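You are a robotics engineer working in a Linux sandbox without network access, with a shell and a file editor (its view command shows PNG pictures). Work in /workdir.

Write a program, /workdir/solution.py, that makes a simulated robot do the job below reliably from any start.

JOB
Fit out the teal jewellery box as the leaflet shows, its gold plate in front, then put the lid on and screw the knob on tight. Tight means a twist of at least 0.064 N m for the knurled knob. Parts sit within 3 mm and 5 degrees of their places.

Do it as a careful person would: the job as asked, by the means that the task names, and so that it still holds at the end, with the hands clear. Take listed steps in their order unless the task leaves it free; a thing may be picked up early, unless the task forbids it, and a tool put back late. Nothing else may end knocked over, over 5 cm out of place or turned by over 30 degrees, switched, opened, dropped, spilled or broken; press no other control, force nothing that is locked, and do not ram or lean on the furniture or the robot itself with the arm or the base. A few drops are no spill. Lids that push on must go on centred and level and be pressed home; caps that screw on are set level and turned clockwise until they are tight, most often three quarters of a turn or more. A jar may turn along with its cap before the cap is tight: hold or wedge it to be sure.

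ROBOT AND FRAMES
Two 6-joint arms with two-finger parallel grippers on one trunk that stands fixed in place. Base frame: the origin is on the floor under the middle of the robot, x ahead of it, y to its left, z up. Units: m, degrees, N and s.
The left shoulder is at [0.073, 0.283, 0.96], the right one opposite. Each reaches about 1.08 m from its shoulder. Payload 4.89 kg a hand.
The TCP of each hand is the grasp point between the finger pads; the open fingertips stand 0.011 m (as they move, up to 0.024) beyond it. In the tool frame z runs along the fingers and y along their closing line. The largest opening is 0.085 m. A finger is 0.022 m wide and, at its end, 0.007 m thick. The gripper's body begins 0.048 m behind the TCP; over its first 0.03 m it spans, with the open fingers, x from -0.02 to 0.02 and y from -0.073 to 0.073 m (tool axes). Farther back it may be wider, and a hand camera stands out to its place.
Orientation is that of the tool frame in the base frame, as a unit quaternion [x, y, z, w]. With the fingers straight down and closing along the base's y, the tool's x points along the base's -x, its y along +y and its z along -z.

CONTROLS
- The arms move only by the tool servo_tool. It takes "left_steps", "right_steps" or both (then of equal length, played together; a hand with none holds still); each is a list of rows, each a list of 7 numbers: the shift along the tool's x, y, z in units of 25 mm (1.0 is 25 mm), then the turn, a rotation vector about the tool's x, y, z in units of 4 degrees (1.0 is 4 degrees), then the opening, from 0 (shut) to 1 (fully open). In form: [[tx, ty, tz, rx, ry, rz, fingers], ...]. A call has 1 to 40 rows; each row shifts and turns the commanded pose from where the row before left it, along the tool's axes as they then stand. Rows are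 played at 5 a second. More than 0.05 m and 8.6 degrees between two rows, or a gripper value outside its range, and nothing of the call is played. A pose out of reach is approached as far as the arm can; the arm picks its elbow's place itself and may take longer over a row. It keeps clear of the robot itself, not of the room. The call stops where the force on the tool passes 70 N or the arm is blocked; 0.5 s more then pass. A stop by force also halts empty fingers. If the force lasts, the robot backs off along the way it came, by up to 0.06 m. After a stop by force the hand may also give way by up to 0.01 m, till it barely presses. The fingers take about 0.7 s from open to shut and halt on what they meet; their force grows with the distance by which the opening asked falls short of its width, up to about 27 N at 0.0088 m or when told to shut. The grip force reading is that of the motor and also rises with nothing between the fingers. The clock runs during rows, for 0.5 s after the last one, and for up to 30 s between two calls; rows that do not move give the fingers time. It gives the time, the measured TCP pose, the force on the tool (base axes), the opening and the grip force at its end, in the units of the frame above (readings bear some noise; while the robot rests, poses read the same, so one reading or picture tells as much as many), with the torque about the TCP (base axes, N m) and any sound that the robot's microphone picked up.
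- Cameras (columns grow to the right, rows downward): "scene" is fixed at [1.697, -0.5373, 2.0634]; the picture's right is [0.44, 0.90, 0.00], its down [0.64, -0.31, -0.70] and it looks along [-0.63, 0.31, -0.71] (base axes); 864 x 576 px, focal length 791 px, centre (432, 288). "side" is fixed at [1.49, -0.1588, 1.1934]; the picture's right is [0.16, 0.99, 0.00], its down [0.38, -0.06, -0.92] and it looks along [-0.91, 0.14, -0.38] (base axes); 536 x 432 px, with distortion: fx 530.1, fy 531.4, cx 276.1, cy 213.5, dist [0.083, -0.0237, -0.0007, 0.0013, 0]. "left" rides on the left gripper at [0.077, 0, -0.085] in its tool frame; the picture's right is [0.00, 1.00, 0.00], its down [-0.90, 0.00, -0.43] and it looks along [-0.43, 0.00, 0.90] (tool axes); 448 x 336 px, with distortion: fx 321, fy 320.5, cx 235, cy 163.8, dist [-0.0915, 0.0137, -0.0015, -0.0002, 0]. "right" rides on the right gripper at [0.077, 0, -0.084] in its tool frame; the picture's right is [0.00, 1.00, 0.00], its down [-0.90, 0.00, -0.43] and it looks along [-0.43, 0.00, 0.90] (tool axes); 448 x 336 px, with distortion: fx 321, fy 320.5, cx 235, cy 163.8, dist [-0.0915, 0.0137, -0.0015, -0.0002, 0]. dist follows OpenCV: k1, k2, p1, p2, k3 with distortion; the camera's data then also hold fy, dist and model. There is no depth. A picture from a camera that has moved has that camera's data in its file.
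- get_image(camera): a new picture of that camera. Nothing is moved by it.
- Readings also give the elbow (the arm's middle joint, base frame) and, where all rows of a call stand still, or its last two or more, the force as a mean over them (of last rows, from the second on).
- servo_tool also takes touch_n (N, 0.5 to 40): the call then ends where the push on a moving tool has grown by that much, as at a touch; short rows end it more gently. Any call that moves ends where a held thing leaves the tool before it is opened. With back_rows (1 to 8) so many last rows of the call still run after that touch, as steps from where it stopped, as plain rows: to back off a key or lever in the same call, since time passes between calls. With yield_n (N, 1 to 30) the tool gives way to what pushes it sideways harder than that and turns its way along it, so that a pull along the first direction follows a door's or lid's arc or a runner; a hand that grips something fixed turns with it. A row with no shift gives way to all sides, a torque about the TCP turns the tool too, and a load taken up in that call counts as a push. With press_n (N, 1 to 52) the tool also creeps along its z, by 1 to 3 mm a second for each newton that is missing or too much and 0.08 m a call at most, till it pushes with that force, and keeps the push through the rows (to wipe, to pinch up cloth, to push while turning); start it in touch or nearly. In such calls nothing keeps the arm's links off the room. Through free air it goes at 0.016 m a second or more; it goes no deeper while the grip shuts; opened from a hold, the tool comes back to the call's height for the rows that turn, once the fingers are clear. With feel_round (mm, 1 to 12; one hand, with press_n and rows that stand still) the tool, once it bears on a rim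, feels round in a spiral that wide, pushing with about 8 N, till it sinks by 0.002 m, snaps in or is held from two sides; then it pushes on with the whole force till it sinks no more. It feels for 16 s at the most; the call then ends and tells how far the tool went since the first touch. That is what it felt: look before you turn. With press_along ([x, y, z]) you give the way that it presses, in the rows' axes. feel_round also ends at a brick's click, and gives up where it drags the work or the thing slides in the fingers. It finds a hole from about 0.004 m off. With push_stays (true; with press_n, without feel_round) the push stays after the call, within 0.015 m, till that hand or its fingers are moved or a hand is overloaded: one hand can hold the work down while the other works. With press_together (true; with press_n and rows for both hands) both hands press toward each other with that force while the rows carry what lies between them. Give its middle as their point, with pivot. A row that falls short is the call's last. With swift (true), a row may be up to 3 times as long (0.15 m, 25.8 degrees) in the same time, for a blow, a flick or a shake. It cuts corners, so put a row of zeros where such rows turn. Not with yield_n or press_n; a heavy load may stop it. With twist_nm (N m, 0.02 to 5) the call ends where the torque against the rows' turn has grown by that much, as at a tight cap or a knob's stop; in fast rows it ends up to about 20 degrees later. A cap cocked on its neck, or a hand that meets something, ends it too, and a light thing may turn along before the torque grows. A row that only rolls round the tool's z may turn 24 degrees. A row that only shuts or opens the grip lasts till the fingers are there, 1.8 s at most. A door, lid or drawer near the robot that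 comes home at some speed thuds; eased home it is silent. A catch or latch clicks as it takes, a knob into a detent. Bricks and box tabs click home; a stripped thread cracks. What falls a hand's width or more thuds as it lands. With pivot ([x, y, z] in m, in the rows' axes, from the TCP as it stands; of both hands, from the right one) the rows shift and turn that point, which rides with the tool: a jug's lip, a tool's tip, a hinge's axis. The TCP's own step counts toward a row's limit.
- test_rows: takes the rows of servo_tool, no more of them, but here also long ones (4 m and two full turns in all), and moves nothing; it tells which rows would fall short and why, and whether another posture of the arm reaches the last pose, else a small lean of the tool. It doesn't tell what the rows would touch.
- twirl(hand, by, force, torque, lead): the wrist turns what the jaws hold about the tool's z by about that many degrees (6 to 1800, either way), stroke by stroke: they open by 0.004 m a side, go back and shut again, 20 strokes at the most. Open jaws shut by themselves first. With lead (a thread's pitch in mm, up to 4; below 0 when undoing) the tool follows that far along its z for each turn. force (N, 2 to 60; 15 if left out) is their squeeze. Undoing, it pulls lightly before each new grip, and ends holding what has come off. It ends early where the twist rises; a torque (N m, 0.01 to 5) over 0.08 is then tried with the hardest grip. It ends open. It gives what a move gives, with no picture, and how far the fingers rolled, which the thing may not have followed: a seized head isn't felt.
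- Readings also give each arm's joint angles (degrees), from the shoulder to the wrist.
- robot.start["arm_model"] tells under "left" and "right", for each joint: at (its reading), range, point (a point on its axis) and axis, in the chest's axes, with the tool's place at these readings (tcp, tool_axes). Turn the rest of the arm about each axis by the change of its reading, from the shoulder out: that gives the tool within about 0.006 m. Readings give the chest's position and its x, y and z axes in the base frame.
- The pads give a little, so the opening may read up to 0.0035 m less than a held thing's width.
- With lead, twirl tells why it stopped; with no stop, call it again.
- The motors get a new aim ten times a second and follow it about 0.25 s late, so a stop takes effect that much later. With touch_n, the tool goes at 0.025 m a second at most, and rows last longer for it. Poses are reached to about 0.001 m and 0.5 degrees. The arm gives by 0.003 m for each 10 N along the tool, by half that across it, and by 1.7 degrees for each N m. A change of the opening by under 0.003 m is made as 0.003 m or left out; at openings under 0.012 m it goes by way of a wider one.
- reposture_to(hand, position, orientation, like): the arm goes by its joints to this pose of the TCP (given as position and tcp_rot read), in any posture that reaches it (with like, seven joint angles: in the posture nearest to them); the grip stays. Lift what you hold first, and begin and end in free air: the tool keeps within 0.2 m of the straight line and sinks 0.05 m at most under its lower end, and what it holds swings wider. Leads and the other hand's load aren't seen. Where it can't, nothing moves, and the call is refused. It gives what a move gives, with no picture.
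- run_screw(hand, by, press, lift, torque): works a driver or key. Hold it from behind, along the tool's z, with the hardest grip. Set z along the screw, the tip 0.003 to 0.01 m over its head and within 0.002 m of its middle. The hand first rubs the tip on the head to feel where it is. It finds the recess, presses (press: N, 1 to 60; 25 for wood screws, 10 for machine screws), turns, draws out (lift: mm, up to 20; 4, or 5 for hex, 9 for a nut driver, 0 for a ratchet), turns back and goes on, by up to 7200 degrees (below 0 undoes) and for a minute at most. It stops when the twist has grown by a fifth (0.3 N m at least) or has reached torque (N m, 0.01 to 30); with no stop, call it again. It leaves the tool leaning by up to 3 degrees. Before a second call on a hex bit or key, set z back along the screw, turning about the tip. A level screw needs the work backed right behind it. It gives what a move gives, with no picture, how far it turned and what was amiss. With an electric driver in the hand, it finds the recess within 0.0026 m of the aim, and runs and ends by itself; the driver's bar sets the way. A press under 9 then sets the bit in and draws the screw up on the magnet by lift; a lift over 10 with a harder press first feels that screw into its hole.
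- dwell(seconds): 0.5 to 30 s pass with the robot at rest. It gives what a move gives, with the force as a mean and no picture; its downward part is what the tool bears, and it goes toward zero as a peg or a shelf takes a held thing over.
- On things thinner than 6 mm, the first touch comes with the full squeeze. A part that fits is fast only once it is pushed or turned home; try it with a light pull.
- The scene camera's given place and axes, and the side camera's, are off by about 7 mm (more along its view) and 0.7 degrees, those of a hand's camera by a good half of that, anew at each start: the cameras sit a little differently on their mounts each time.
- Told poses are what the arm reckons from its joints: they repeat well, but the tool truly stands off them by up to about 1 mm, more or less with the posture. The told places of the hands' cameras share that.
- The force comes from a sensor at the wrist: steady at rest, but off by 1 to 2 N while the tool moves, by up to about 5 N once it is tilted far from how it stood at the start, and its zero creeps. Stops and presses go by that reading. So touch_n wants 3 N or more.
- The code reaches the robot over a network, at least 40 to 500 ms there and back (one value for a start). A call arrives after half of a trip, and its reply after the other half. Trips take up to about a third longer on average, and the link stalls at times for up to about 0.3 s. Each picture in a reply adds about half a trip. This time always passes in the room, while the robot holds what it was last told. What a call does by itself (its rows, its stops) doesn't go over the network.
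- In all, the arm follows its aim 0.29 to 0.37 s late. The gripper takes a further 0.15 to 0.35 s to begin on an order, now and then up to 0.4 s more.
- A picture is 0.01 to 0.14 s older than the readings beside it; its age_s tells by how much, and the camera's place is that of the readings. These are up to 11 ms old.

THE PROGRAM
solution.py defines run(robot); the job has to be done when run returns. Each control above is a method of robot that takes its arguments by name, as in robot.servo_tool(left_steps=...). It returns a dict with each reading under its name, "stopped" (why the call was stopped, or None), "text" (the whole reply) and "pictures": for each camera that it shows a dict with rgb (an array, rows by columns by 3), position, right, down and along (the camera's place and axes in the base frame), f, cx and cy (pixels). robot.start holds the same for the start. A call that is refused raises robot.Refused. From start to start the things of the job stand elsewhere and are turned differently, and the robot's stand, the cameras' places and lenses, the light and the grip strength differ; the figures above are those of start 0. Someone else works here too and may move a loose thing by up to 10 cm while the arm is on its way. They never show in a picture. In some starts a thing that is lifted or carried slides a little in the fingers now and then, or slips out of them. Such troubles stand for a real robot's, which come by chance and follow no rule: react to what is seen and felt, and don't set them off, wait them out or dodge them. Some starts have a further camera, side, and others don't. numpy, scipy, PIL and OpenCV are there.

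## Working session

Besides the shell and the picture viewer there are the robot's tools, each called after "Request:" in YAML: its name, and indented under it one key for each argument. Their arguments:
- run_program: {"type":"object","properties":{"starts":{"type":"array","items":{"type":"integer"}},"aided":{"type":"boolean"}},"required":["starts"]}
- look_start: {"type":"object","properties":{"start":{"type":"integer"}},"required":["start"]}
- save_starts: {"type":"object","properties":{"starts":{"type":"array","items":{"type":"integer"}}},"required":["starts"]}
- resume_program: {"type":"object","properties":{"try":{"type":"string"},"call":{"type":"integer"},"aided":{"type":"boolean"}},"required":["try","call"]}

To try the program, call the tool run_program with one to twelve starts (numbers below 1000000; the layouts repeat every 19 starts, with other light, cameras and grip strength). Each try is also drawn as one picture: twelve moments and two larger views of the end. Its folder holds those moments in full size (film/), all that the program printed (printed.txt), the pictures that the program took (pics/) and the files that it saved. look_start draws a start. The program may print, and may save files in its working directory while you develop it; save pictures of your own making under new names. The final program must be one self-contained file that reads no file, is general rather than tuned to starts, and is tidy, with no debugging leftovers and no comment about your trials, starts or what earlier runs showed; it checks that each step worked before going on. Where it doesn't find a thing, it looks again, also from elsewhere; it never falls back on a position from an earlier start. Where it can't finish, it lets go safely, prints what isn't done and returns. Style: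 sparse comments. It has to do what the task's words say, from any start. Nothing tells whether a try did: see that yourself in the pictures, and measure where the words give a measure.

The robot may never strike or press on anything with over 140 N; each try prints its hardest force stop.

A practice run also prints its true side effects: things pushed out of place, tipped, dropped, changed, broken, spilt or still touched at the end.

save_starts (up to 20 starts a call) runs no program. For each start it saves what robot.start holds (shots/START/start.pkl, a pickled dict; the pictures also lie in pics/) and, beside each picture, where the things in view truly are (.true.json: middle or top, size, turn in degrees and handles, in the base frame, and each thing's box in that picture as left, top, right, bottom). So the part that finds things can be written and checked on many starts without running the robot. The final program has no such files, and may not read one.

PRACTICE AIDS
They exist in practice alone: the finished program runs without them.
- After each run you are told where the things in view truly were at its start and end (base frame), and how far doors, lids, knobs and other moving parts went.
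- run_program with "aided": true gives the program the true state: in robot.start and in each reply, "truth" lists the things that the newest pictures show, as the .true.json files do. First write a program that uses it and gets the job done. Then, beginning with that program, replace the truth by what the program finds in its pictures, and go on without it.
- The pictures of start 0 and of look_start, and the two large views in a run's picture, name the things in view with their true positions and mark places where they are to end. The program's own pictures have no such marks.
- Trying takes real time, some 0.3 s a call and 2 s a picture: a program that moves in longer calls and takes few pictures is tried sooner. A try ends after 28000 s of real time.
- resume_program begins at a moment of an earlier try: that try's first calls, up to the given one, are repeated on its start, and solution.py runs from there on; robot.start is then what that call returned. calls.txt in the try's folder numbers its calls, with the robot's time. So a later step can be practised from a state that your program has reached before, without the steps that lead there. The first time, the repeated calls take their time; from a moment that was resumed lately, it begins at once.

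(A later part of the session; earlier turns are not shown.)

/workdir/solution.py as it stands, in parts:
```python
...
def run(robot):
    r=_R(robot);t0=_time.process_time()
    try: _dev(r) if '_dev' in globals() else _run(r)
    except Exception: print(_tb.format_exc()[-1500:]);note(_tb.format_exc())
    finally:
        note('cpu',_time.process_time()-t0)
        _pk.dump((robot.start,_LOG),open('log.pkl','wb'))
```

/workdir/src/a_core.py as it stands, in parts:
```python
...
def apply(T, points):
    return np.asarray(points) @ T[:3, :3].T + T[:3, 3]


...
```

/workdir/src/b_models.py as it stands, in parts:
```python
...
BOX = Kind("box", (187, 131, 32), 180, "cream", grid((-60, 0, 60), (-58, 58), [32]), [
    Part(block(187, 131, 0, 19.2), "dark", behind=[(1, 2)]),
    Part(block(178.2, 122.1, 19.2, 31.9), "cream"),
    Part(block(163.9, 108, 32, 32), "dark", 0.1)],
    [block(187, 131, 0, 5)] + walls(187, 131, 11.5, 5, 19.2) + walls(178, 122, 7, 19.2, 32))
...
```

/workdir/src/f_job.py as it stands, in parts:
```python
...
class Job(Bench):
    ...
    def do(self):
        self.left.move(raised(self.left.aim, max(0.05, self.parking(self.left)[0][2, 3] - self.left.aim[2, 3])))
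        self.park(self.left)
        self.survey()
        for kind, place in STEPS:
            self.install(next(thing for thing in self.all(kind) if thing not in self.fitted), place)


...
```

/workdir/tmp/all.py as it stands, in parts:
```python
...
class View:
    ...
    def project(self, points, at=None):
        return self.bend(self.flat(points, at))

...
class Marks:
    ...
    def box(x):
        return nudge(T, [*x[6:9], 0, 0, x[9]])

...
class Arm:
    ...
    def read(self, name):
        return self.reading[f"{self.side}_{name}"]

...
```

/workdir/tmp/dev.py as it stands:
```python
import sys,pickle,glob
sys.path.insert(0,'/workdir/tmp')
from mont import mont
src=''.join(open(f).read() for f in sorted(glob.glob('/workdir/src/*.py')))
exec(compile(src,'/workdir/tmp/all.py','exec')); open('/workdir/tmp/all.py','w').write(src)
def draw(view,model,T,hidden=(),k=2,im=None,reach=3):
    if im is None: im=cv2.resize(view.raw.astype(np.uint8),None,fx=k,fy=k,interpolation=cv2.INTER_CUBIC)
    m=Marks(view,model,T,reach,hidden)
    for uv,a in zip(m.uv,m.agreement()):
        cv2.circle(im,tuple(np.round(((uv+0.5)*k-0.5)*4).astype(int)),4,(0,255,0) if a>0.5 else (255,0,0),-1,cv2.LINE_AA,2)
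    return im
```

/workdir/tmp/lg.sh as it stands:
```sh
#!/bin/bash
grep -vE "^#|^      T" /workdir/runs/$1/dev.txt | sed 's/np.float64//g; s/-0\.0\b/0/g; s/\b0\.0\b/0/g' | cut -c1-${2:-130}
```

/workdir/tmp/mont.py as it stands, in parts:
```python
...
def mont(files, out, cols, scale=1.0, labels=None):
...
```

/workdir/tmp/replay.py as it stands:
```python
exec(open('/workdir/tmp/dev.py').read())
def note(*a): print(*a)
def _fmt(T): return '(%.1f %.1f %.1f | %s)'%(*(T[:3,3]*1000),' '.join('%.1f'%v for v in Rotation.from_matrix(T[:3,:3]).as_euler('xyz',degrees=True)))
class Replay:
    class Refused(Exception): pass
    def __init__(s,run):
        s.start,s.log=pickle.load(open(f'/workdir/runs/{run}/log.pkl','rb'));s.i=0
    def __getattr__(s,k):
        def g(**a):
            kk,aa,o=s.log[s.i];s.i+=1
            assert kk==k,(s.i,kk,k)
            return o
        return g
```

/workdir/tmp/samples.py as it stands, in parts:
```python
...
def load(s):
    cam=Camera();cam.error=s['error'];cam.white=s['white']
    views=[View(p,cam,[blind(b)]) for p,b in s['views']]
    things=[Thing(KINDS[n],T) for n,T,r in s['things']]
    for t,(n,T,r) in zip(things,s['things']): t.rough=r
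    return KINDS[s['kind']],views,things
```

Request:
run_program:
  starts: [0,1,6,9,10,13]
  aided: true

```text
start 0: the program ran to its end; ended at 417 s after 205 calls; force stops 0; side effects: none; picture: runs/022_start0/film.png
truly, at the start (base frame, m): teal jewellery box middle [0.633, 0.068, 0.756], turned 1.0 degrees; long divider middle [0.421, 0.19, 0.761], turned 16.0 degrees; short divider middle [0.441, 0.119, 0.761], turned 16.0 degrees; short divider middle [0.431, 0.155, 0.761], turned 16.0 degrees; ring pad middle [0.369, -0.014, 0.758], turned 22.0 degrees; ring pad middle [0.923, -0.021, 0.758], turned -179.0 degrees; watch pillow middle [0.776, -0.076, 0.758], turned 130.0 degrees; earring pad middle [0.563, -0.103, 0.758], turned -163.0 degrees; teal box lid middle [0.926, 0.112, 0.763], turned 0.0 degrees; knurled knob middle [0.673, -0.081, 0.749], turned 37.0 degrees; leaflet middle [0.631, 0.36, 0.873], turned 4.0 degrees; divider rack middle [0.431, 0.155, 0.749], turned 16.0 degrees
truly, at the end (base frame, m): teal jewellery box middle [0.633, 0.064, 0.756], turned 1.0 degrees; long divider middle [0.634, 0.064, 0.758], turned 1.0 degrees; short divider middle [0.606, 0.064, 0.758], turned 90.0 degrees; short divider middle [0.661, 0.065, 0.758], turned 91.0 degrees; ring pad middle [0.577, 0.091, 0.763], turned 1.0 degrees; ring pad middle [0.579, 0.035, 0.763], turned -179.0 degrees; watch pillow middle [0.633, 0.037, 0.763], turned 0.0 degrees; earring pad middle [0.688, 0.094, 0.763], turned -179.0 degrees; teal box lid middle [0.988, 0.173, 0.763], turned -1.0 degrees; knurled knob middle [0.673, -0.081, 0.749], turned 37.0 degrees; blue sweet tin middle [1.205, 0.09, 0.76], turned 0.0 degrees; red gift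 tray left inner wall middle [1.307, 0.07, 0.741], turned to 0.0 degrees (shut 90.0, open 0.0); leaflet middle [0.631, 0.36, 0.873], turned 4.0 degrees
truly, parts that move: red gift tray left inner wall turns from 90 (shut) to 0 (open) degrees: 0 at the start, 0 to 0 on the way, 0 at the end
Traceback (most recent call last):
  File "solution.py", line 1708, in run
    try: _dev(r) if '_dev' in globals() else _run(r)
                                             ~~~~^^^
  File "solution.py", line 1660, in run
    job.do()
    ~~~~~~^^
  File "solution.py", line 1654, in do
    self.install(next(thing for thing in self.all(kind) if thing not in self.fitted), place)
    ~~~~~~~~~~~~^^^^^^^^^^^^^^^^^^^^^^^^^^^^^^^^^^^^^^^^^^^^^^^^^^^^^^^^^^^^^^^^^^^^^^^^^^^^
  File "solution.py", line 1636, in install
    self.insert(thing, seat)
    ~~~~~~~~~~~^^^^^^^^^^^^^
  File "solution.py", line 1474, in insert
    seat = self.fetch(thing, seat)
  File "solution.py", line 1373, in fetch
    plan = self.plan(self.arm, thing, grips, goals, floor)
  File "solution.py", line 1282, in plan
    note('   plan', arm.side, len(pairs), tried, round(bound), choice and (choice[0].cost, _fmt(choice[0].tool), round(lean_of(thing.pose @ choice[0].tool)), _fmt(choice[1])))
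                                                 ~~~~~^^^^^^^
OverflowError: cannot convert float infinity to integer

start 1: the program ran to its end; ended at 528 s after 268 calls; force stops 0; side effects: none; picture: runs/022_start1/film.png
truly, at the start (base frame, m): teal jewellery box middle [0.6, 0.024, 0.756], turned -179.0 degrees; long divider middle [0.38, 0.167, 0.761], turned -13.0 degrees; short divider middle [0.364, 0.095, 0.761], turned -13.0 degrees; short divider middle [0.372, 0.131, 0.761], turned -13.0 degrees; ring pad middle [0.521, 0.15, 0.758], turned -18.0 degrees; ring pad middle [0.775, -0.09, 0.758], turned -114.0 degrees; watch pillow middle [0.859, -0.136, 0.758], turned 155.0 degrees; earring pad middle [0.404, 0.003, 0.758], turned 153.0 degrees; teal box lid middle [0.854, 0.079, 0.763], turned 9.0 degrees; knurled knob middle [0.698, -0.143, 0.749], turned -158.0 degrees; leaflet middle [0.655, 0.336, 0.873], turned -3.0 degrees; divider rack middle [0.372, 0.131, 0.749], turned -13.0 degrees
truly, at the end (base frame, m): teal jewellery box middle [0.597, 0.019, 0.756], turned -179.0 degrees; long divider middle [0.597, 0.02, 0.758], turned -179.0 degrees; short divider middle [0.625, 0.02, 0.758], turned -89.0 degrees; short divider middle [0.569, 0.019, 0.758], turned -89.0 degrees; ring pad middle [0.653, -0.008, 0.763], turned 1.0 degrees; ring pad middle [0.652, 0.049, 0.763], turned -179.0 degrees; watch pillow middle [0.597, 0.047, 0.763], turned 1.0 degrees; earring pad middle [0.542, -0.01, 0.763], turned -179.0 degrees; teal box lid middle [0.597, 0.019, 0.781], turned 1.0 degrees; knurled knob middle [0.49, -0.012, 0.749], turned -169.0 degrees; divider rack middle [0.371, 0.129, 0.749], turned -12.0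 degrees; leaflet middle [0.655, 0.336, 0.873], turned -3.0 degrees
truly, parts that move: red gift tray left inner wall turns from 90 (shut) to 0 (open) degrees: 0 at the start, 0 to 0 on the way, 0 at the end
Traceback (most recent call last):
  File "solution.py", line 1708, in run
    try: _dev(r) if '_dev' in globals() else _run(r)
                                             ~~~~^^^
  File "solution.py", line 1660, in run
    job.do()
    ~~~~~~^^
  File "solution.py", line 1654, in do
    self.install(next(thing for thing in self.all(kind) if thing not in self.fitted), place)
    ~~~~~~~~~~~~^^^^^^^^^^^^^^^^^^^^^^^^^^^^^^^^^^^^^^^^^^^^^^^^^^^^^^^^^^^^^^^^^^^^^^^^^^^^
  File "solution.py", line 1636, in install
    self.insert(thing, seat)
    ~~~~~~~~~~~^^^^^^^^^^^^^
  File "solution.py", line 1474, in insert
    seat = self.fetch(thing, seat)
  File "solution.py", line 1373, in fetch
    plan = self.plan(self.arm, thing, grips, goals, floor)
  File "solution.py", line 1282, in plan
    note('   plan', arm.side, len(pairs), tried, round(bound), choice and (choice[0].cost, _fmt(choice[0].tool), round(lean_of(thing.pose @ choice[0].tool)), _fmt(choice[1])))
                                                 ~~~~~^^^^^^^
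OverflowError: cannot convert float infinity to integer

start 6: the program ran to its end; ended at 762 s after 362 calls; force stops 0; side effects: none; picture: runs/022_start6/film.png
truly, at the start (base frame, m): teal jewellery box middle [0.625, 0.001, 0.756], turned 8.0 degrees; long divider middle [0.36, 0.058, 0.761], turned -12.0 degrees; short divider middle [0.344, -0.015, 0.761], turned -12.0 degrees; short divider middle [0.352, 0.021, 0.761], turned -12.0 degrees; ring pad middle [0.476, 0.131, 0.758], turned -60.0 degrees; ring pad middle [0.892, -0.154, 0.758], turned 52.0 degrees; watch pillow middle [0.982, -0.096, 0.758], turned 71.0 degrees; earring pad middle [0.677, -0.124, 0.758], turned -162.0 degrees; teal box lid middle [0.88, 0.05, 0.763], turned -21.0 degrees; knurled knob middle [0.761, -0.089, 0.749], turned -123.0 degrees; leaflet middle [0.643, 0.343, 0.873], turned -5.0 degrees; divider rack middle [0.352, 0.021, 0.749], turned -12.0 degrees
truly, at the end (base frame, m): teal jewellery box middle [0.623, -0.004, 0.756], turned 8.0 degrees; long divider middle [0.622, -0.004, 0.758], turned -172.0 degrees; short divider middle [0.595, -0.007, 0.758], turned -82.0 degrees; short divider middle [0.65, 0.0, 0.758], turned -81.0 degrees; ring pad middle [0.563, 0.017, 0.763], turned 9.0 degrees; ring pad middle [0.571, -0.039, 0.763], turned 8.0 degrees; watch pillow middle [0.626, -0.032, 0.763], turned 8.0 degrees; earring pad middle [0.673, 0.032, 0.763], turned -172.0 degrees; teal box lid middle [0.622, -0.003, 0.781], turned -172.0 degrees; knurled knob middle [0.622, -0.003, 0.809], turned 139.0 degrees
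truly, parts that move: red gift tray left inner wall turns from 90 (shut) to 0 (open) degrees: 0 at the start, 0 to 0 on the way, 0 at the end; red gift tray left wall top turns from 90 (shut) to 0 (open) degrees: 0 at the start, 0 to 0 on the way, 0 at the end; red gift tray left outer wall turns from 90 (shut) to 0 (open) degrees: 0 at the start, 0 to 0 on the way, 0 at the end; red gift tray left back ear turns from 90 (shut) to 0 (open) degrees: 0 at the start, 0 to 0 on the way, 0 at the end

start 9: the program ran to its end; ended at 450 s after 220 calls; force stops 0; side effects: none; picture: runs/022_start9/film.png
truly, at the start (base frame, m): teal jewellery box middle [0.674, 0.151, 0.756], turned 7.0 degrees; long divider middle [0.439, 0.189, 0.761], turned -15.0 degrees; short divider middle [0.42, 0.117, 0.761], turned -15.0 degrees; short divider middle [0.43, 0.153, 0.761], turned -15.0 degrees; ring pad middle [0.431, 0.276, 0.758], turned -136.0 degrees; ring pad middle [0.814, -0.025, 0.758], turned 85.0 degrees; watch pillow middle [1.005, -0.033, 0.758], turned 7.0 degrees; earring pad middle [0.525, -0.024, 0.758], turned -52.0 degrees; teal box lid middle [0.911, 0.127, 0.763], turned -17.0 degrees; knurled knob middle [0.647, -0.065, 0.749], turned 105.0 degrees; leaflet middle [0.612, 0.454, 0.873], turned 2.0 degrees; divider rack middle [0.43, 0.153, 0.749], turned -15.0 degrees
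truly, at the end (base frame, m): teal jewellery box middle [0.672, 0.149, 0.756], turned 8.0 degrees; long divider middle [0.672, 0.15, 0.758], turned -172.0 degrees; short divider middle [0.644, 0.146, 0.758], turned -82.0 degrees; short divider middle [0.7, 0.153, 0.758], turned -80.0 degrees; ring pad middle [0.612, 0.169, 0.763], turned -172.0 degrees; ring pad middle [0.621, 0.114, 0.763], turned -172.0 degrees; watch pillow middle [0.677, 0.123, 0.763], turned 8.0 degrees; earring pad middle [0.723, 0.185, 0.763], turned -82.0 degrees; teal box lid middle [0.673, 0.15, 0.781], turned 8.0 degrees; knurled knob middle [0.647, -0.065, 0.749], turned 105.0 degrees; divider rack middle [0.43, 0.153, 0.749], turned -15.0 degrees; leaflet middle [0.612, 0.454, 0.873], turned 2.0 degrees
truly, parts that move: red gift tray left inner wall turns from 90 (shut) to 0 (open) degrees: 0 at the start, 0 to 0 on the way, 0 at the end; red gift tray left front ear turns from 90 (shut) to 0 (open) degrees: 0 at the start, 0 to 0 on the way, 0 at the end; red gift tray left wall top turns from 90 (shut) to 0 (open) degrees: 0 at the start, 0 to 0 on the way, 0 at the end; red gift tray left outer wall turns from 90 (shut) to 0 (open) degrees: 0 at the start, 0 to 0 on the way, 0 at the end; red gift tray left back ear turns from 90 (shut) to 0 (open) degrees: 0 at the start, 0 to 0 on the way, 0 at the end
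Traceback (most recent call last):
  File "solution.py", line 1708, in run
    try: _dev(r) if '_dev' in globals() else _run(r)
                                             ~~~~^^^
  File "solution.py", line 1660, in run
    job.do()
    ~~~~~~^^
  File "solution.py", line 1654, in do
    self.install(next(thing for thing in self.all(kind) if thing not in self.fitted), place)
    ~~~~~~~~~~~~^^^^^^^^^^^^^^^^^^^^^^^^^^^^^^^^^^^^^^^^^^^^^^^^^^^^^^^^^^^^^^^^^^^^^^^^^^^^
  File "solution.py", line 1636, in install
    self.insert(thing, seat)
    ~~~~~~~~~~~^^^^^^^^^^^^^
  File "solution.py", line 1474, in insert
    seat = self.fetch(thing, seat)
  File "solution.py", line 1373, in fetch
    plan = self.plan(self.arm, thing, grips, goals, floor)
  File "solution.py", line 1282, in plan
    note('   plan', arm.side, len(pairs), tried, round(bound), choice and (choice[0].cost, _fmt(choice[0].tool), round(lean_of(thing.pose @ choice[0].tool)), _fmt(choice[1])))
                                                 ~~~~~^^^^^^^
OverflowError: cannot convert float infinity to integer

start 10: the program ran to its end; ended at 838 s after 437 calls; force stops 0; side effects: none; picture: runs/022_start10/film.png
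truly, at the start (base frame, m): teal jewellery box middle [0.628, 0.073, 0.756], turned -164.0 degrees; long divider middle [0.385, 0.156, 0.761], turned 6.0 degrees; short divider middle [0.393, 0.083, 0.761], turned 6.0 degrees; short divider middle [0.389, 0.119, 0.761], turned 6.0 degrees; ring pad middle [0.402, -0.082, 0.758], turned 93.0 degrees; ring pad middle [0.628, -0.13, 0.758], turned 154.0 degrees; watch pillow middle [0.871, -0.097, 0.758], turned -140.0 degrees; earring pad middle [0.49, -0.074, 0.758], turned -109.0 degrees; teal box lid middle [0.896, 0.064, 0.763], turned -20.0 degrees; knurled knob middle [0.622, -0.061, 0.749], turned 111.0 degrees; leaflet middle [0.733, 0.323, 0.873], turned 11.0 degrees; divider rack middle [0.389, 0.119, 0.749], turned 6.0 degrees
truly, at the end (base frame, m): teal jewellery box middle [0.621, 0.064, 0.756], turned -164.0 degrees; long divider middle [0.621, 0.064, 0.758], turned 16.0 degrees; short divider middle [0.648, 0.071, 0.758], turned 107.0 degrees; short divider middle [0.594, 0.055, 0.758], turned 107.0 degrees; ring pad middle [0.682, 0.053, 0.763], turned -164.0 degrees; ring pad middle [0.667, 0.106, 0.763], turned -164.0 degrees; watch pillow middle [0.613, 0.089, 0.763], turned -164.0 degrees; earring pad middle [0.576, 0.021, 0.763], turned -74.0 degrees; teal box lid middle [0.62, 0.064, 0.781], turned -164.0 degrees; knurled knob middle [0.62, 0.064, 0.809], turned 87.0 degrees
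truly, parts that move: red gift tray left inner wall turns from 90 (shut) to 0 (open) degrees: 0 at the start, 0 to 0 on the way, 0 at the end; red gift tray left wall top turns from 90 (shut) to 0 (open) degrees: 0 at the start, 0 to 0 on the way, 0 at the end; red gift tray left front ear turns from 90 (shut) to 0 (open) degrees: 0 at the start, 0 to 0 on the way, 0 at the end; red gift tray left back ear turns from 90 (shut) to 0 (open) degrees: 0 at the start, 0 to 0 on the way, 0 at the end; red gift tray left outer wall turns from 90 (shut) to 0 (open) degrees: 0 at the start, 0 to 0 on the way, 0 at the end

start 13: the program ran to its end; ended at 1504 s after 578 calls; force stops 0; side effects: none; picture: runs/022_start13/film.png
truly, at the start (base frame, m): teal jewellery box middle [0.679, 0.133, 0.756], turned 1.0 degrees; long divider middle [0.457, 0.221, 0.761], turned -2.0 degrees; short divider middle [0.455, 0.147, 0.761], turned -2.0 degrees; short divider middle [0.456, 0.184, 0.761], turned -2.0 degrees; ring pad middle [0.378, -0.016, 0.758], turned 131.0 degrees; ring pad middle [0.859, 0.01, 0.758], turned 0.0 degrees; watch pillow middle [0.733, 0.257, 0.758], turned 13.0 degrees; earring pad middle [0.48, 0.077, 0.758], turned 22.0 degrees; teal box lid middle [0.944, 0.176, 0.763], turned -97.0 degrees; knurled knob middle [0.779, -0.004, 0.749], turned 173.0 degrees; leaflet middle [0.702, 0.44, 0.873], turned 5.0 degrees; divider rack middle [0.456, 0.184, 0.749], turned -2.0 degrees
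truly, at the end (base frame, m): teal jewellery box middle [0.664, 0.138, 0.756], turned 2.0 degrees; long divider middle [0.665, 0.138, 0.758], turned -178.0 degrees; short divider middle [0.637, 0.137, 0.758], turned -88.0 degrees; short divider middle [0.692, 0.139, 0.758], turned -88.0 degrees; ring pad middle [0.607, 0.164, 0.763], turned -178.0 degrees; ring pad middle [0.61, 0.11, 0.763], turned 2.0 degrees; watch pillow middle [0.665, 0.112, 0.763], turned 2.0 degrees; earring pad middle [0.642, 0.038, 0.765], turned 70.0 degrees; teal box lid middle [0.944, 0.176, 0.763], turned -97.0 degrees; knurled knob middle [0.779, -0.004, 0.749], turned 173.0 degrees; divider rack middle [0.456, 0.186, 0.749], turned -2.0 degrees; leaflet middle [0.702, 0.44, 0.873], turned 5.0 degrees
Traceback (most recent call last):
  File "solution.py", line 1708, in run
    try: _dev(r) if '_dev' in globals() else _run(r)
                                             ~~~~^^^
  File "solution.py", line 1660, in run
    job.do()
    ~~~~~~^^
  File "solution.py", line 1654, in do
    self.install(next(thing for thing in self.all(kind) if thing not in self.fitted), place)
    ~~~~~~~~~~~~^^^^^^^^^^^^^^^^^^^^^^^^^^^^^^^^^^^^^^^^^^^^^^^^^^^^^^^^^^^^^^^^^^^^^^^^^^^^
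  File "solution.py", line 1636, in install
    self.insert(thing, seat)
    ~~~~~~~~~~~^^^^^^^^^^^^^
  File "solution.py", line 1474, in insert
    seat = self.fetch(thing, seat)
  File "solution.py", line 1373, in fetch
    plan = self.plan(self.arm, thing, grips, goals, floor)
  File "solution.py", line 1282, in plan
    note('   plan', arm.side, len(pairs), tried, round(bound), choice and (choice[0].cost, _fmt(choice[0].tool), round(lean_of(thing.pose @ choice[0].tool)), _fmt(choice[1])))
                                                 ~~~~~^^^^^^^
OverflowError: cannot convert float infinity to integer
```

```bash
cd /workdir; sed -i "s/tried, round(bound), choice/tried, '%.0f' % bound, choice/" src/f_job.py; sed -i 's/print(_tb.format_exc()\[-1500:\])/print(_tb.format_exc()[-400:])/' tmp/hook.py; for r in 0 1 6 9 10 13; do echo "== $r"; tmp/lg.sh 022_start$r 125 | grep -E "MISHAP|locate|follow|===== .* [1-9][0-9]* \(|^Trace" | head -40; done; grep -h turns runs/022*/dev.txt | tr -d '\n'
```

```text
== 0
MISHAP the lid is not where it was
===== lid 1 (926.4 111.8 740.1 | 0 0 -0.4)
   follow box (-0.5 -0.1 0 | 0 0 0) 0.84
   locate lid [0.926 0.112 0.76 ] 0.77 (989.0 172.8 740.2 | -0.5 -0.1 -1.2)
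   locate lid [0.989 0.173 0.76 ] 0.83 (988.9 173.0 739.9 | -0.2 0 -1.2)
Traceback (most recent call last):
== 1
MISHAP the knob has slipped out
===== knob 1 (596.3 18.4 821.7 | -0.1 0.2 59.1)
   follow lid (0.4 0.6 0 | 0 0 -0.1) 0.86
   locate knob [0.596 0.018 0.76 ] 0.18 (427.0 131.1 764.3 | 91.4 -0.2 68.7)
   locate knob [0.66 0.   0.76] 0 (597.5 20.4 797.8 | -5.2 -15.5 91.5)
   locate knob [0.48 0.   0.76] 0.88 (489.6 -12.8 759.5 | 178.5 1.3 102.2)
Traceback (most recent call last):
== 6
MISHAP the short divider has slipped out
===== short divider 1 (343.7 -15.3 807.7 | 0.1 0.4 -12.2)
   follow box (-0.1 -0.1 0 | 0 0 0) 0.98
   follow divider rack (0.2 -0.7 0 | 0 0 0.1) 0.99
   locate short divider [ 0.344 -0.015  0.76 ] 0.83 (342.5 -15.5 774.5 | 178.1 0 167.8)
MISHAP the ring pad is not where it was
===== ring pad 1 (475.6 130.1 739.4 | 0 0 119.2)
   follow box (-0.1 0.1 0 | 0 0 0) 0.97
   locate ring pad [0.476 0.13  0.76 ] 0.96 (538.8 106.6 739.8 | 0.3 -0.6 121.9)
   locate ring pad [0.539 0.106 0.76 ] 0.95 (539.0 106.4 739.6 | 0 -0.2 122.0)
MISHAP the lid has slipped out
===== lid 1 (726.6 32.2 820.4 | 3.0 -5.6 54.8)
   follow box (-0.6 -0.1 0 | 0 0 -0.1) 0.91
   locate lid [0.726 0.03  0.76 ] 0.76 (740.0 32.8 765.6 | 14.7 5.7 61.3)
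== 9
MISHAP the lid has slipped out
===== lid 1 (909.7 129.2 806.6 | -0.1 -0.1 163.0)
   follow box (0 0.1 0 | 0 0 -0.1) 0.88
   locate lid [0.91  0.129 0.759] 0.86 (908.8 128.8 739.2 | 0.1 0.3 164.8)
Traceback (most recent call last):
== 10
MISHAP the long divider does not go in
===== long divider 1 (630.2 71.1 787.2 | -0.2 -1.1 16.0)
   follow box (5.5 -0.2 0 | 0 0 0) 0.93
   follow divider rack (0 -1.7 0 | 0 0 -0.3) 0.99
   locate long divider [ 0.74  -0.06   0.761] 0.96 (740.6 -60.9 741.5 | 0 0 179.9)
== 13
MISHAP the long divider does not go in
===== long divider 1 (673.8 135.2 784.7 | 0.1 0.6 -179.2)
   follow box (-3.1 -0.1 0 | 0 0 0) 0.98
   follow divider rack (-0.1 1.3 0 | 0 0 0.3) 0.88
   locate long divider [0.541 0.1   0.758] 0.95 (540.9 101.0 739.6 | -0.2 0 -89.9)
MISHAP the long divider has slipped out
===== long divider 2 (671.0 133.5 770.9 | -0.1 3.4 -178.6)
   follow box (-2.6 0.4 0 | 0 0 -0.2) 0.97
   follow divider rack (0 -0.1 0 | 0 0 0.1) 0.98
   locate long divider [0.67  0.133 0.758] 0.87 (670.5 134.1 757.2 | 0.2 8.7 -178.5)
MISHAP the long divider is not home
===== long divider 3 (667.6 135.5 743.2 | 0 0 -178.7)
   follow box (-3.6 0.3 0 | 0 0 0.4) 0.97
   follow divider rack (-0.1 -0.1 0 | 0 0 0) 0.98
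   locate long divider [0.668 0.135 0.758] 0.8 (670.3 136.4 757.4 | 0.2 8.9 -178.6)
MISHAP the box is not where it was
===== earring pad 1 (704.7 160.8 786.1 | -0.2 0 91.8)
   follow box (-3.3 1.0 0 | 0 0 -0.1) 0.93
   locate earring pad [0.546 0.059 0.758] 0.94 (544.8 60.1 739.0 | 0.8 0.5 90.1)
MISHAP the box is not where it was
===== earring pad 2 (688.3 157.4 785.6 | 0 0 -178.5)
   follow box (0.2 0.8 0 | 0 0 -0.2) 0.95
   locate earring pad [0.588 0.058 0.758] 0.96 (586.8 56.8 764.4 | -178.5 -89.5 -92.5)
MISHAP the box is not where it was
===== earring pad 3 (675.0 156.3 785.5 | -0.2 0.3 -88.6)
MISHAP the right arm was stopped on its way
===== earring pad 4 (650.5 81.5 772.2 | 1.1 -0.2 0.2)
MISHAP the right arm was stopped on its way
===== earring pad 5 (650.5 81.5 772.2 | 1.1 -0.2 0.2)
MISHAP the right arm was stopped on its way
===== earring pad 6 (650.5 81.5 772.2 | 1.1 -0.2 0.2)
MISHAP the right arm was stopped on its way
===== earring pad 7 (650.5 81.5 772.2 | 1.1 -0.2 0.2)
   follow box (0.2 0.6 0 | 0 0 0) 0.95
   locate earring pad [0.65  0.081 0.758] 0.35 (642.9 39.3 751.7 | 1.2 -11.2 -100.2)
   locate earring pad [0.66  0.    0.758] 0 (643.2 44.9 753.5 | -0.3 2.7 80.4)
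   locate earring pad [0.66  0.18  0.758] 0.09 (674.6 341.3 812.9 | 87.7 18.8 -99.3)
   locate earring pad [0.48  0.    0.758] 0.1 (600.9 46.0 773.2 | 9.4 1.8 81.6)
   locate earring pad [0.48  0.18  0.758] 0.62 (628.6 67.2 776.9 | -89.9 -2.9 163.4)
   locate earring pad [0.623 0.049 0.758] 0 (643.7 45.3 791.4 | -177.5 -0.6 80.0)
   turns [0.93, 0.42]   turns [0.85, 0.43]   turns [0.93, 0.36]   turns [0.91, 0.42]   turns [0.9, 0.45]   turns [0.88, 0.36]   turns [0.87, 0.46]   turns [0.91, 0.45]   turns [0.94, 0.36]   turns [0.86, 0.47]   turns [0.91, 0.43]   turns [0.77, 0.34]   turns [0.0, 0.0]   turns [0.92, 0.41]   turns [0.91, 0.45]   turns [0.74, 0.38]   turns [0.74, 0.33]   turns [0.88, 0.36]   turns [0.7, 0.3]
```

```bash
cd /workdir; tmp/lg.sh 022_start9 150 | grep -A3 "===== knob" | head; grep -n "===== knob" runs/022_start9/dev.txt; tmp/lg.sh 022_start9 150 | grep -B8 "===== knob"; echo; tmp/lg.sh 022_start10 100 | sed -n '/===== long divider 0/,/press/p' | grep -v "refit box" | uniq
```

```text
===== knob 0 (646.0 -63.2 738.9 | 0 0 20.2)
Traceback (most recent call last):
  File "solution.py", line 1708, in run
    try: _dev(r) if '_dev' in globals() else _run(r)
400:===== knob 0 (646.0 -63.2 738.9 | 0.0 0.0 20.2)
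   follow box (0 0.1 0 | 0 0 -0.1) 0.88
   locate lid [0.91  0.129 0.759] 0.86 (908.8 128.8 739.2 | 0.1 0.3 164.8)
   plan right 936 4 27 (0, '(0.9 5.3 61.6 | 180.0 30.0 80.0)', 30, '(670.3 149.7 758.2 | 0 0 -172.6)')
   refit lid (0.8 -0.2 0 | 0 0 0) 0.79 1.0
   load (1.8 1.2 1.3 | 0.6 -0.1 -0.2) 0.81
   peck 0 0 (0.5 1.1 1.1 | 0.2 0 -0.1)
   press -1.4
   inspect (1.3 1.3 0 | 0 0 0.9) 0.93
===== knob 0 (646.0 -63.2 738.9 | 0 0 20.2)

===== long divider 0 (385.1 155.6 749.3 | 0 0 5.9)
   plan right 224 2 13 (0, '(-12.0 0 35.7 | 180.0 0 180.0)', 0, '(628.5 72.3 745.6 | 0 0 16.2)')
   refit long divider (-0.2 -0.4 0 | 0 0 0) 0.98 0.94
   slid 0.5
   end (-0.3 -0.9 0 | 0 0 0) 0.94
      (1.8 0 26.7 | -0.2 -3.0 0.2) [0, 0.6, 0.7] [-0.06, -0.05, 0]
      (-1.8 0.2 26.9 | 0.5 -3.0 0.1) [0.5, 1.1, 0.1] [-0.06, -0.06, -0.03]
      (-1.0 0.2 24.0 | 0.4 -0.7 0.2) [-0.1, 0.8, 3.1] [0.02, -0.32, 0.02]
      (-1.9 0.8 21.5 | 0.2 -0.1 0.1) [-0.7, 0, -0.5] [-0.01, -0.09, -0.01]
   slid 2.5
   end (0.6 -1.1 0 | 0 0 0) 0.93
      (3.9 -0.5 26.2 | 0.1 -3.1 -0.3) [0.1, 0.8, 0.5] [-0.11, 0.02, 0]
      (-0.1 -0.4 27.2 | -0.3 -2.9 0.2) [0.7, 0.4, 0.1] [-0.04, 0.12, 0.01]
      (0.9 0.2 21.8 | 0.2 0.1 0.3) [-0.1, 0.7, 0.3] [-0.12, -0.01, 0.01]
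      (1.7 0.4 20.4 | 0.1 0 0.2) [-0.8, 0.2, 1.1] [-0.04, -0.11, 0.01]
   slid -2.8
   end (1.0 -1.1 0 | 0 0 0) 0.95
      (2.4 0.7 27.1 | -0.3 -2.7 0.2) [-0.4, -0.1, 1.0] [0.01, -0.05, 0.01]
      (-1.6 0.1 26.8 | -0.1 -3.2 0.2) [0, 0.4, 0.9] [-0.06, 0.02, 0.02]
      (-1.6 1.3 23.0 | 0.1 -0.7 0.2) [-0.4, 1.3, 0] [-0.2, -0.04, 0]
      (-0.8 1.4 22.8 | 0.1 -0.9 0.2) [0.1, 0.9, 2.4] [-0.1, -0.13, 0]
   slid -0.6
   end (0.8 -1.0 0 | 0 0 0) 0.97
      (2.2 -0.8 27.2 | -0.1 -3.0 0) [0, 0.5, 0.1] [-0.05, 0.02, 0]
      (-1.6 -0.1 27.3 | -0.1 -3.0 0) [0.3, 0.4, 0.3] [-0.06, 0.07, 0.01]
      (-1.3 -0.6 24.6 | 0.1 -1.1 -0.1) [-0.7, 0.5, 0.5] [-0.08, -0.12, 0.01]
      (-1.1 0 21.4 | 0.1 -0.9 0.1) [0.6, 0.3, -0.2] [-0.04, 0.1, 0]
   slid 1.5
   end (0.9 -1.0 0 | 0 0 0) 0.97
      (0.8 -0.3 26.9 | 0 -3.2 -0.3) [-0.2, -0.2, 0.7] [0.01, -0.02, 0.01]
      (-3.5 0.2 26.7 | 0 -3.2 0.2) [1.4, 0.2, 0.2] [-0.01, 0.07, 0.02]
      (-3.9 0.2 22.5 | 0.2 0 0.4) [-0.4, 1.2, 1.4] [-0.04, -0.18, 0.04]
      (-3.4 0 22.0 | 0.1 0 0.2) [-0.2, 0.9, 1.2] [-0.12, -0.06, -0.02]
   slid -0.6
   end (-0.2 -1.1 0 | 0 0 0) 0.94
      (4.4 0.8 27.1 | 0 -3.0 -0.1) [0.1, 0.5, 0.6] [-0.07, 0.02, 0]
      (0.4 1.4 27.0 | 0 -3.0 -0.1) [0.5, 0.6, 0.8] [-0.1, 0.07, 0]
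      (0.7 1.4 22.9 | -0.2 -0.3 0) [0.2, -0.2, 3.0] [-0.03, -0.26, -0.07]
      (0.5 1.4 22.5 | -0.3 -0.2 0) [-0.6, 0.3, 0.5] [-0.09, -0.14, -0.02]
   slid -0.4
   end (0.7 -1.0 0 | 0 0 0) 0.97
      (4.7 -0.8 26.9 | 0.2 -3.2 0) [0, 0.1, 0.1] [0, 0, 0.01]
      (0.6 -0.4 26.8 | 0.2 -3.2 0) [0.1, 0.6, 0.3] [-0.06, 0.03, -0.01]
      (0.6 -0.9 24.2 | -0.1 -0.9 0) [0.7, 1.2, 0.4] [-0.15, 0.07, 0]
      (1.3 -0.7 23.8 | -0.1 -1.3 0) [-0.1, 0.6, 0.9] [-0.06, -0.08, 0]
MISHAP the long divider does not go in
===== long divider 1 (630.2 71.1 787.2 | -0.2 -1.1 16.0)
   plan right 19 1 36 (0, '(-11.7 0 36.0 | 180.0 0 180.0)', 1, '(740.0 -60.0 740.6 | 0 0 0)')
   follow box (5.5 -0.2 0 | 0 0 0) 0.93
   follow divider rack (0 -1.7 0 | 0 0 -0.3) 0.99
   locate long divider [ 0.74  -0.06   0.761] 0.96 (740.6 -60.9 741.5 | 0 0 179.9)
   plan right 224 4 0 (0, '(12.0 0 35.7 | 180.0 0 0)', 0, '(623.6 70.6 745.6 | 0 0 -163.9)')
   refit long divider (-0.4 0.2 0 | 0 0 0) 0.98 0.98
   slid -0.1
   end (0 0.9 0 | 0 0 0) 0.96
      (-2.4 -0.2 29.9 | 0.2 2.4 0.3) [0.4, 0.8, 0.7] [-0.07, 0.07, -0.02]
   slid 0.2
   end (0.1 1.0 0 | 0 0 0) 0.95
      (-4.3 -0.3 27.0 | -0.2 2.9 0) [-0.2, 0.6, 1.2] [-0.1, -0.02, -0.01]
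      (-0.1 0.3 26.9 | -0.2 2.9 0) [0.3, 1.4, 0] [-0.16, 0.01, -0.02]
      (-1.2 -0.7 24.7 | -0.2 0.5 0) [0.2, 0.6, 0.7] [-0.09, 0.01, -0.01]
      (-1.2 -0.5 23.6 | 0 0.7 0) [0.4, 0.4, 0.3] [-0.06, 0.05, -0.01]
   slid -0.4
   end (0.5 0.7 0 | 0 0 0) 0.96
      (-2.6 0.3 30.9 | -0.2 2.7 0.1) [0.1, 0.5, 0.6] [-0.08, -0.08, 0.01]
   slid -0.1
   end (0 0.7 0 | 0 0 0) 0.95
      (-2.5 -1.3 27.0 | -0.2 3.3 -0.1) [0.5, 0.4, 0.5] [-0.05, 0.06, 0.01]
      (1.2 -0.5 27.0 | 0.2 3.0 0) [1.3, 0.4, 1.2] [0.01, 0.03, 0]
      (2.3 -1.2 22.1 | -0.3 -0.2 0.2) [0.3, 0.2, 0.7] [-0.06, 0.02, -0.01]
      (1.2 -1.3 -0.2 | 0.1 -0.2 0.2) [-0.3, 0.6, 1.1] [-0.07, -0.07, 0]
   press -0.7
```

```bash
cd /workdir; tmp/lg.sh 022_start13 100 | sed -n '/===== long divider 0/,/inspect/p' | grep -v "refit box" | uniq | cut -c1-90
```

```text
===== long divider 0 (457.6 220.7 746.4 | 0 0 -2.2)
   plan right 224 4 14 (0, '(12.0 0 35.7 | 180.0 0 0)', 0, '(679.5 133.3 743.2 | 0 0 -179.
   refit long divider (0.3 0 0 | 0 0 0) 0.99 1.0
   slid 0.3
   end (0 -1.0 0 | 0 0 0) 0.94
      (-3.2 0.1 27.5 | 0 3.2 0.1) [-0.3, -0.5, 0.3] [0.08, -0.04, 0.02]
      (1.4 0.1 27.2 | 0 3.2 0.1) [1.1, 0.4, 0.4] [-0.01, 0.02, -0.01]
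      (1.8 -0.5 23.1 | -0.1 0.3 0) [0.4, 0.3, -0.2] [-0.04, 0.06, 0.03]
      (1.8 -0.3 18.7 | 0.1 0.6 -0.1) [-0.5, 0, -0.4] [0.01, -0.05, 0]
   slid -0.6
   end (-0.5 -0.8 0 | 0 0 0) 0.96
      (-4.4 -0.5 26.5 | 0.1 3.2 0.1) [0.4, 0.6, -0.8] [-0.03, 0.06, 0.02]
      (-0.4 0 27.1 | -0.5 2.9 0.1) [0.7, 0.4, 0.1] [-0.02, 0.1, 0.01]
      (-0.8 0.2 23.8 | 0.1 0.6 -0.1) [-1.6, 0.5, 3.9] [-0.06, -0.29, -0.02]
      (-0.5 -0.4 18.8 | 0.2 0.5 -0.4) [0, 0.4, 1.1] [-0.01, -0.1, -0.02]
   slid -0.7
   end (-0.7 -0.8 0 | 0 0 0) 0.97
      (-2.5 0.3 27.2 | -0.2 3.1 0.1) [0.3, 0.9, -0.1] [-0.09, 0.03, 0.02]
      (1.2 0.7 26.8 | 0.2 2.9 -0.4) [0.6, 0.3, -0.6] [0, 0.08, 0.01]
      (1.3 0.6 23.1 | 0.1 0.7 0.1) [-1.3, 0.2, 2.4] [-0.06, -0.21, -0.02]
      (1.2 0.5 18.3 | 0.1 0.8 0) [0.8, 1.6, 1.8] [0.03, -0.17, 0.13]
   slid 0.1
   end (-0.7 -1.0 0 | 0 0 0) 0.93
      (-2.3 -1.0 27.3 | 0.1 3.2 0) [0.4, 0.2, -0.2] [0, 0.06, 0.02]
      (1.1 -1.4 27.1 | -0.1 2.8 0) [1.1, 0.4, -0.3] [-0.03, 0.13, 0]
      (0.7 -1.0 24.7 | -0.1 1.3 0) [0.6, 0.7, -0.4] [-0.08, 0.07, 0.03]
      (1.1 -2.0 21.1 | -0.3 0.9 0) [-0.1, 0.3, 0.2] [-0.02, -0.05, 0.01]
   slid -0.1
   end (-0.4 -1.3 0 | 0 0 0) 0.94
      (-0.5 -0.3 30.7 | -0.2 2.8 0) [0.6, 0.7, -0.1] [-0.09, 0.09, 0]
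   slid 0
   end (-0.1 -0.7 0 | 0 0 0) 0.95
      (-4.7 1.2 27.2 | -0.2 3.4 -0.1) [0.3, -0.1, -0.5] [0.02, 0.03, 0.03]
      (-0.7 1.6 26.9 | 0 2.9 -0.1) [0.9, 1.0, -0.2] [-0.06, 0.08, 0.01]
      (-0.7 1.0 24.0 | 0 0.5 -0.1) [-1.1, 0.9, 2.3] [-0.1, -0.2, 0]
      (-0.4 0.5 18.9 | 0 0.5 0) [-0.7, 0.6, 2.8] [0.01, -0.24, 0.04]
   slid 0.2
   end (-0.5 -0.7 0 | 0 0 0) 0.94
      (-5.0 -1.5 27.7 | 0 3.2 0.3) [-0.2, 0.4, 0] [-0.01, -0.02, 0.02]
      (0 -1.5 27.2 | -0.1 2.8 -0.3) [1.1, 0.8, -0.3] [-0.1, 0.15, -0.01]
      (-0.7 -1.0 24.8 | 0.1 0.9 -0.3) [0.3, 0.2, -0.7] [0.01, 0.04, 0.01]
      (-1.0 -1.6 23.3 | -0.2 1.3 -0.5) [0.2, 0.3, -0.1] [-0.01, 0.03, 0]
MISHAP the long divider does not go in
===== long divider 1 (673.8 135.2 784.7 | 0.1 0.6 -179.2)
   plan right 28 2 51 (0, '(11.9 0 35.3 | 180.0 0 0)', 1, '(540.0 100.0 738.2 | 0 0 -90.0)
   follow box (-3.1 -0.1 0 | 0 0 0) 0.98
   follow divider rack (-0.1 1.3 0 | 0 0 0.3) 0.88
   locate long divider [0.541 0.1   0.758] 0.95 (540.9 101.0 739.6 | -0.2 0 -89.9)
   plan right 224 4 1 (0, '(12.0 0 35.7 | 180.0 0 0)', 0, '(670.2 133.7 743.2 | 0 0 -178.7
   refit long divider (-0.1 -0.5 0 | 0 0 0) 0.99 1.0
   slid -0.4
   end (0.7 -0.7 0 | 0 0 0) 0.95
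      (-2.6 0.1 29.9 | 0 2.7 -0.1) [0.3, -0.1, 0.6] [-0.08, 0.04, 0.07]
   slid 0
   end (0.9 -1.0 0 | 0 0 0) 0.93
      (-4.8 0.1 27.0 | 0.1 2.9 -0.1) [0, 0, 0] [0.01, 0, 0.03]
MISHAP the long divider has slipped out
===== long divider 2 (671.0 133.5 770.9 | -0.1 3.4 -178.6)
   follow box (-2.6 0.4 0 | 0 0 -0.2) 0.97
   follow divider rack (0 -0.1 0 | 0 0 0.1) 0.98
   locate long divider [0.67  0.133 0.758] 0.87 (670.5 134.1 757.2 | 0.2 8.7 -178.5)
   plan right 224 4 5 (0, '(12.0 0 35.7 | 180.0 0 0)', 9, '(667.9 134.1 743.2 | 0 0 -178.8
   refit long divider (-0.1 -0.2 -0.1 | 0 0.3 -0.1) 0.95 1.0
   slid 0.6
   end (-0.1 -0.5 0 | 0 0 0) 0.95
      (-2.9 -0.3 30.3 | 0.1 3.0 -0.1) [0.4, 0.4, -0.2] [-0.03, 0.04, 0.02]
   slid 0.1
   end (0.3 -1.3 0 | 0 0 0) 0.93
      (-5.4 0.1 27.3 | 0 3.4 -0.1) [-0.2, 0.6, -0.4] [-0.08, -0.04, 0.03]
      (0.3 0.2 27.3 | 0.3 2.7 -0.1) [0.8, 0.8, -0.2] [-0.1, -0.01, 0.01]
      (-0.7 1.7 23.3 | 0.1 1.0 0.1) [1.1, 1.3, -0.6] [-0.17, 0.16, -0.01]
      (-0.7 -0.6 13.3 | 0 1.0 0.2) [-0.5, 0.1, 0.7] [-0.07, -0.15, -0.02]
   press 15.2
MISHAP the long divider is not home
===== long divider 3 (667.6 135.5 743.2 | 0 0 -178.7)
   follow box (-3.6 0.3 0 | 0 0 0.4) 0.97
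   follow divider rack (-0.1 -0.1 0 | 0 0 0) 0.98
   locate long divider [0.668 0.135 0.758] 0.8 (670.3 136.4 757.4 | 0.2 8.9 -178.6)
   plan right 224 4 5 (0, '(12.0 0 35.7 | 180.0 0 0)', 9, '(664.0 135.7 743.2 | 0 0 -178.3
   refit long divider (0 -0.2 0 | 0.1 0.2 0) 0.97 1.0
   slid 3.2
   end (-0.1 -0.8 0 | 0 0 0) 0.96
      (-1.6 -0.1 29.4 | 0.2 2.9 0.1) [0.1, 0.6, -0.2] [-0.1, 0, 0.01]
   slid 0.1
   end (0.3 -0.7 0 | 0 0 0) 0.94
      (-4.4 0.5 27.5 | 0.2 3.2 0.2) [-0.8, 0.7, -0.2] [-0.08, -0.12, 0]
      (0.1 -0.1 26.0 | -0.4 2.9 -0.2) [0.3, 0.8, 0.1] [-0.23, 0.01, 0.05]
      (-0.7 0.3 22.4 | 0 0.2 -0.1) [0.4, 0.7, 0.3] [-0.08, 0.06, 0]
      (-0.6 0.4 -0.2 | 0 0.2 0.2) [-0.6, 0, 3.1] [-0.06, -0.19, -0.02]
   press 0.4
   inspect (0.1 0.4 0 | 0 0 0.2) 0.88
```

```bash
cd /workdir; cat > tmp/t_end.py <<'E'
exec(open('/workdir/tmp/replay.py').read())
class Stop(Exception): pass
ims=[]
def note(*a): pass
for run_ in sys.argv[1:]:
    r=Replay(run_);job=Job(r)
    rec=[]
    def slot(self,seat,aside):
        o=[l for l in r.log[:r.i] if l[0]=='get_image'][-1][2]
        rec.append(View(o['pictures']['right'],job.camera,[job.arm.fingers]));raise Stop
    Job.slot_in=slot
    try: job.do()
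    except Stop: pass
    v=rec[0];arm=job.arm
    print(run_,np.round(job.camera.error[:3]*1000,1),np.round(np.degrees(job.camera.error[3:]),2))
    im=draw(v,arm.load.kind.ends,arm.load.pose,(),4,reach=6);im=draw(v,BOX.model,job.box.pose,[arm.load],4,im)
    e=np.sign(arm.held[0,0]);u,w=v.project(apply(arm.load.pose,[e*0.085,0,0.026])).astype(int)
    ims.append(np.pad(im,((400,400),(0,0),(0,0)))[4*w+400-100:4*w+400+800,4*u-200:4*u+200])
    vs=[View(l[2]['pictures']['right'],job.camera) for l in r.log[:r.i] if l[0]=='get_image'][6:11]
    g=[]
    for v in vs[1:3]:
      for e in (1,):
        u,w=v.project(apply(job.box.pose,[e*0.084,0,0.032])).astype(int)
        g.append(cv2.resize(np.pad(v.raw.astype(np.uint8),((25,25),(25,25),(0,0)))[w:w+50,u:u+50],(400,400),interpolation=cv2.INTER_CUBIC))
    ims.append(np.vstack(g))
mont(ims,'/workdir/tmp/a.png',4,1)
E
python3 tmp/t_end.py 022_start10 022_start13; grep -E "refit box|slid" runs/022_start10/dev.txt | head -16 | cut -c1-70
```

```text
022_start10 [-1.1  1.1 -4.3] [0.08 0.36 0.19]
022_start13 [ 2.3  3.4 -1.2] [-0.2  -0.34 -0.17]
   refit box (0.1 0.1 0.0 | 0.0 0.0 0.0) 0.95 1.0
   slid 0.5
   refit box (-0.2 -0.0 0.0 | 0.0 0.0 0.0) 0.96 1.0
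   slid 2.5
   refit box (-1.0 0.3 0.0 | 0.0 0.0 -0.1) 0.49 1.0
   slid -2.8
   refit box (-0.0 -0.0 0.0 | 0.0 0.0 0.0) 0.47 1.0
   slid -0.6
   refit box (0.2 -0.0 0.0 | 0.0 0.0 0.0) 0.46 1.0
   slid 1.5
   refit box (-0.1 0.0 0.0 | 0.0 0.0 -0.1) 0.48 1.0
   slid -0.6
   refit box (1.0 0.0 0.0 | 0.0 0.0 -0.0) 0.57 1.0
   slid -0.4
   refit box (-0.2 0.2 0.0 | 0.0 0.0 0.0) 0.48 1.0
   refit box (0.0 0.1 0.0 | 0.0 0.0 0.0) 0.96 1.0
```

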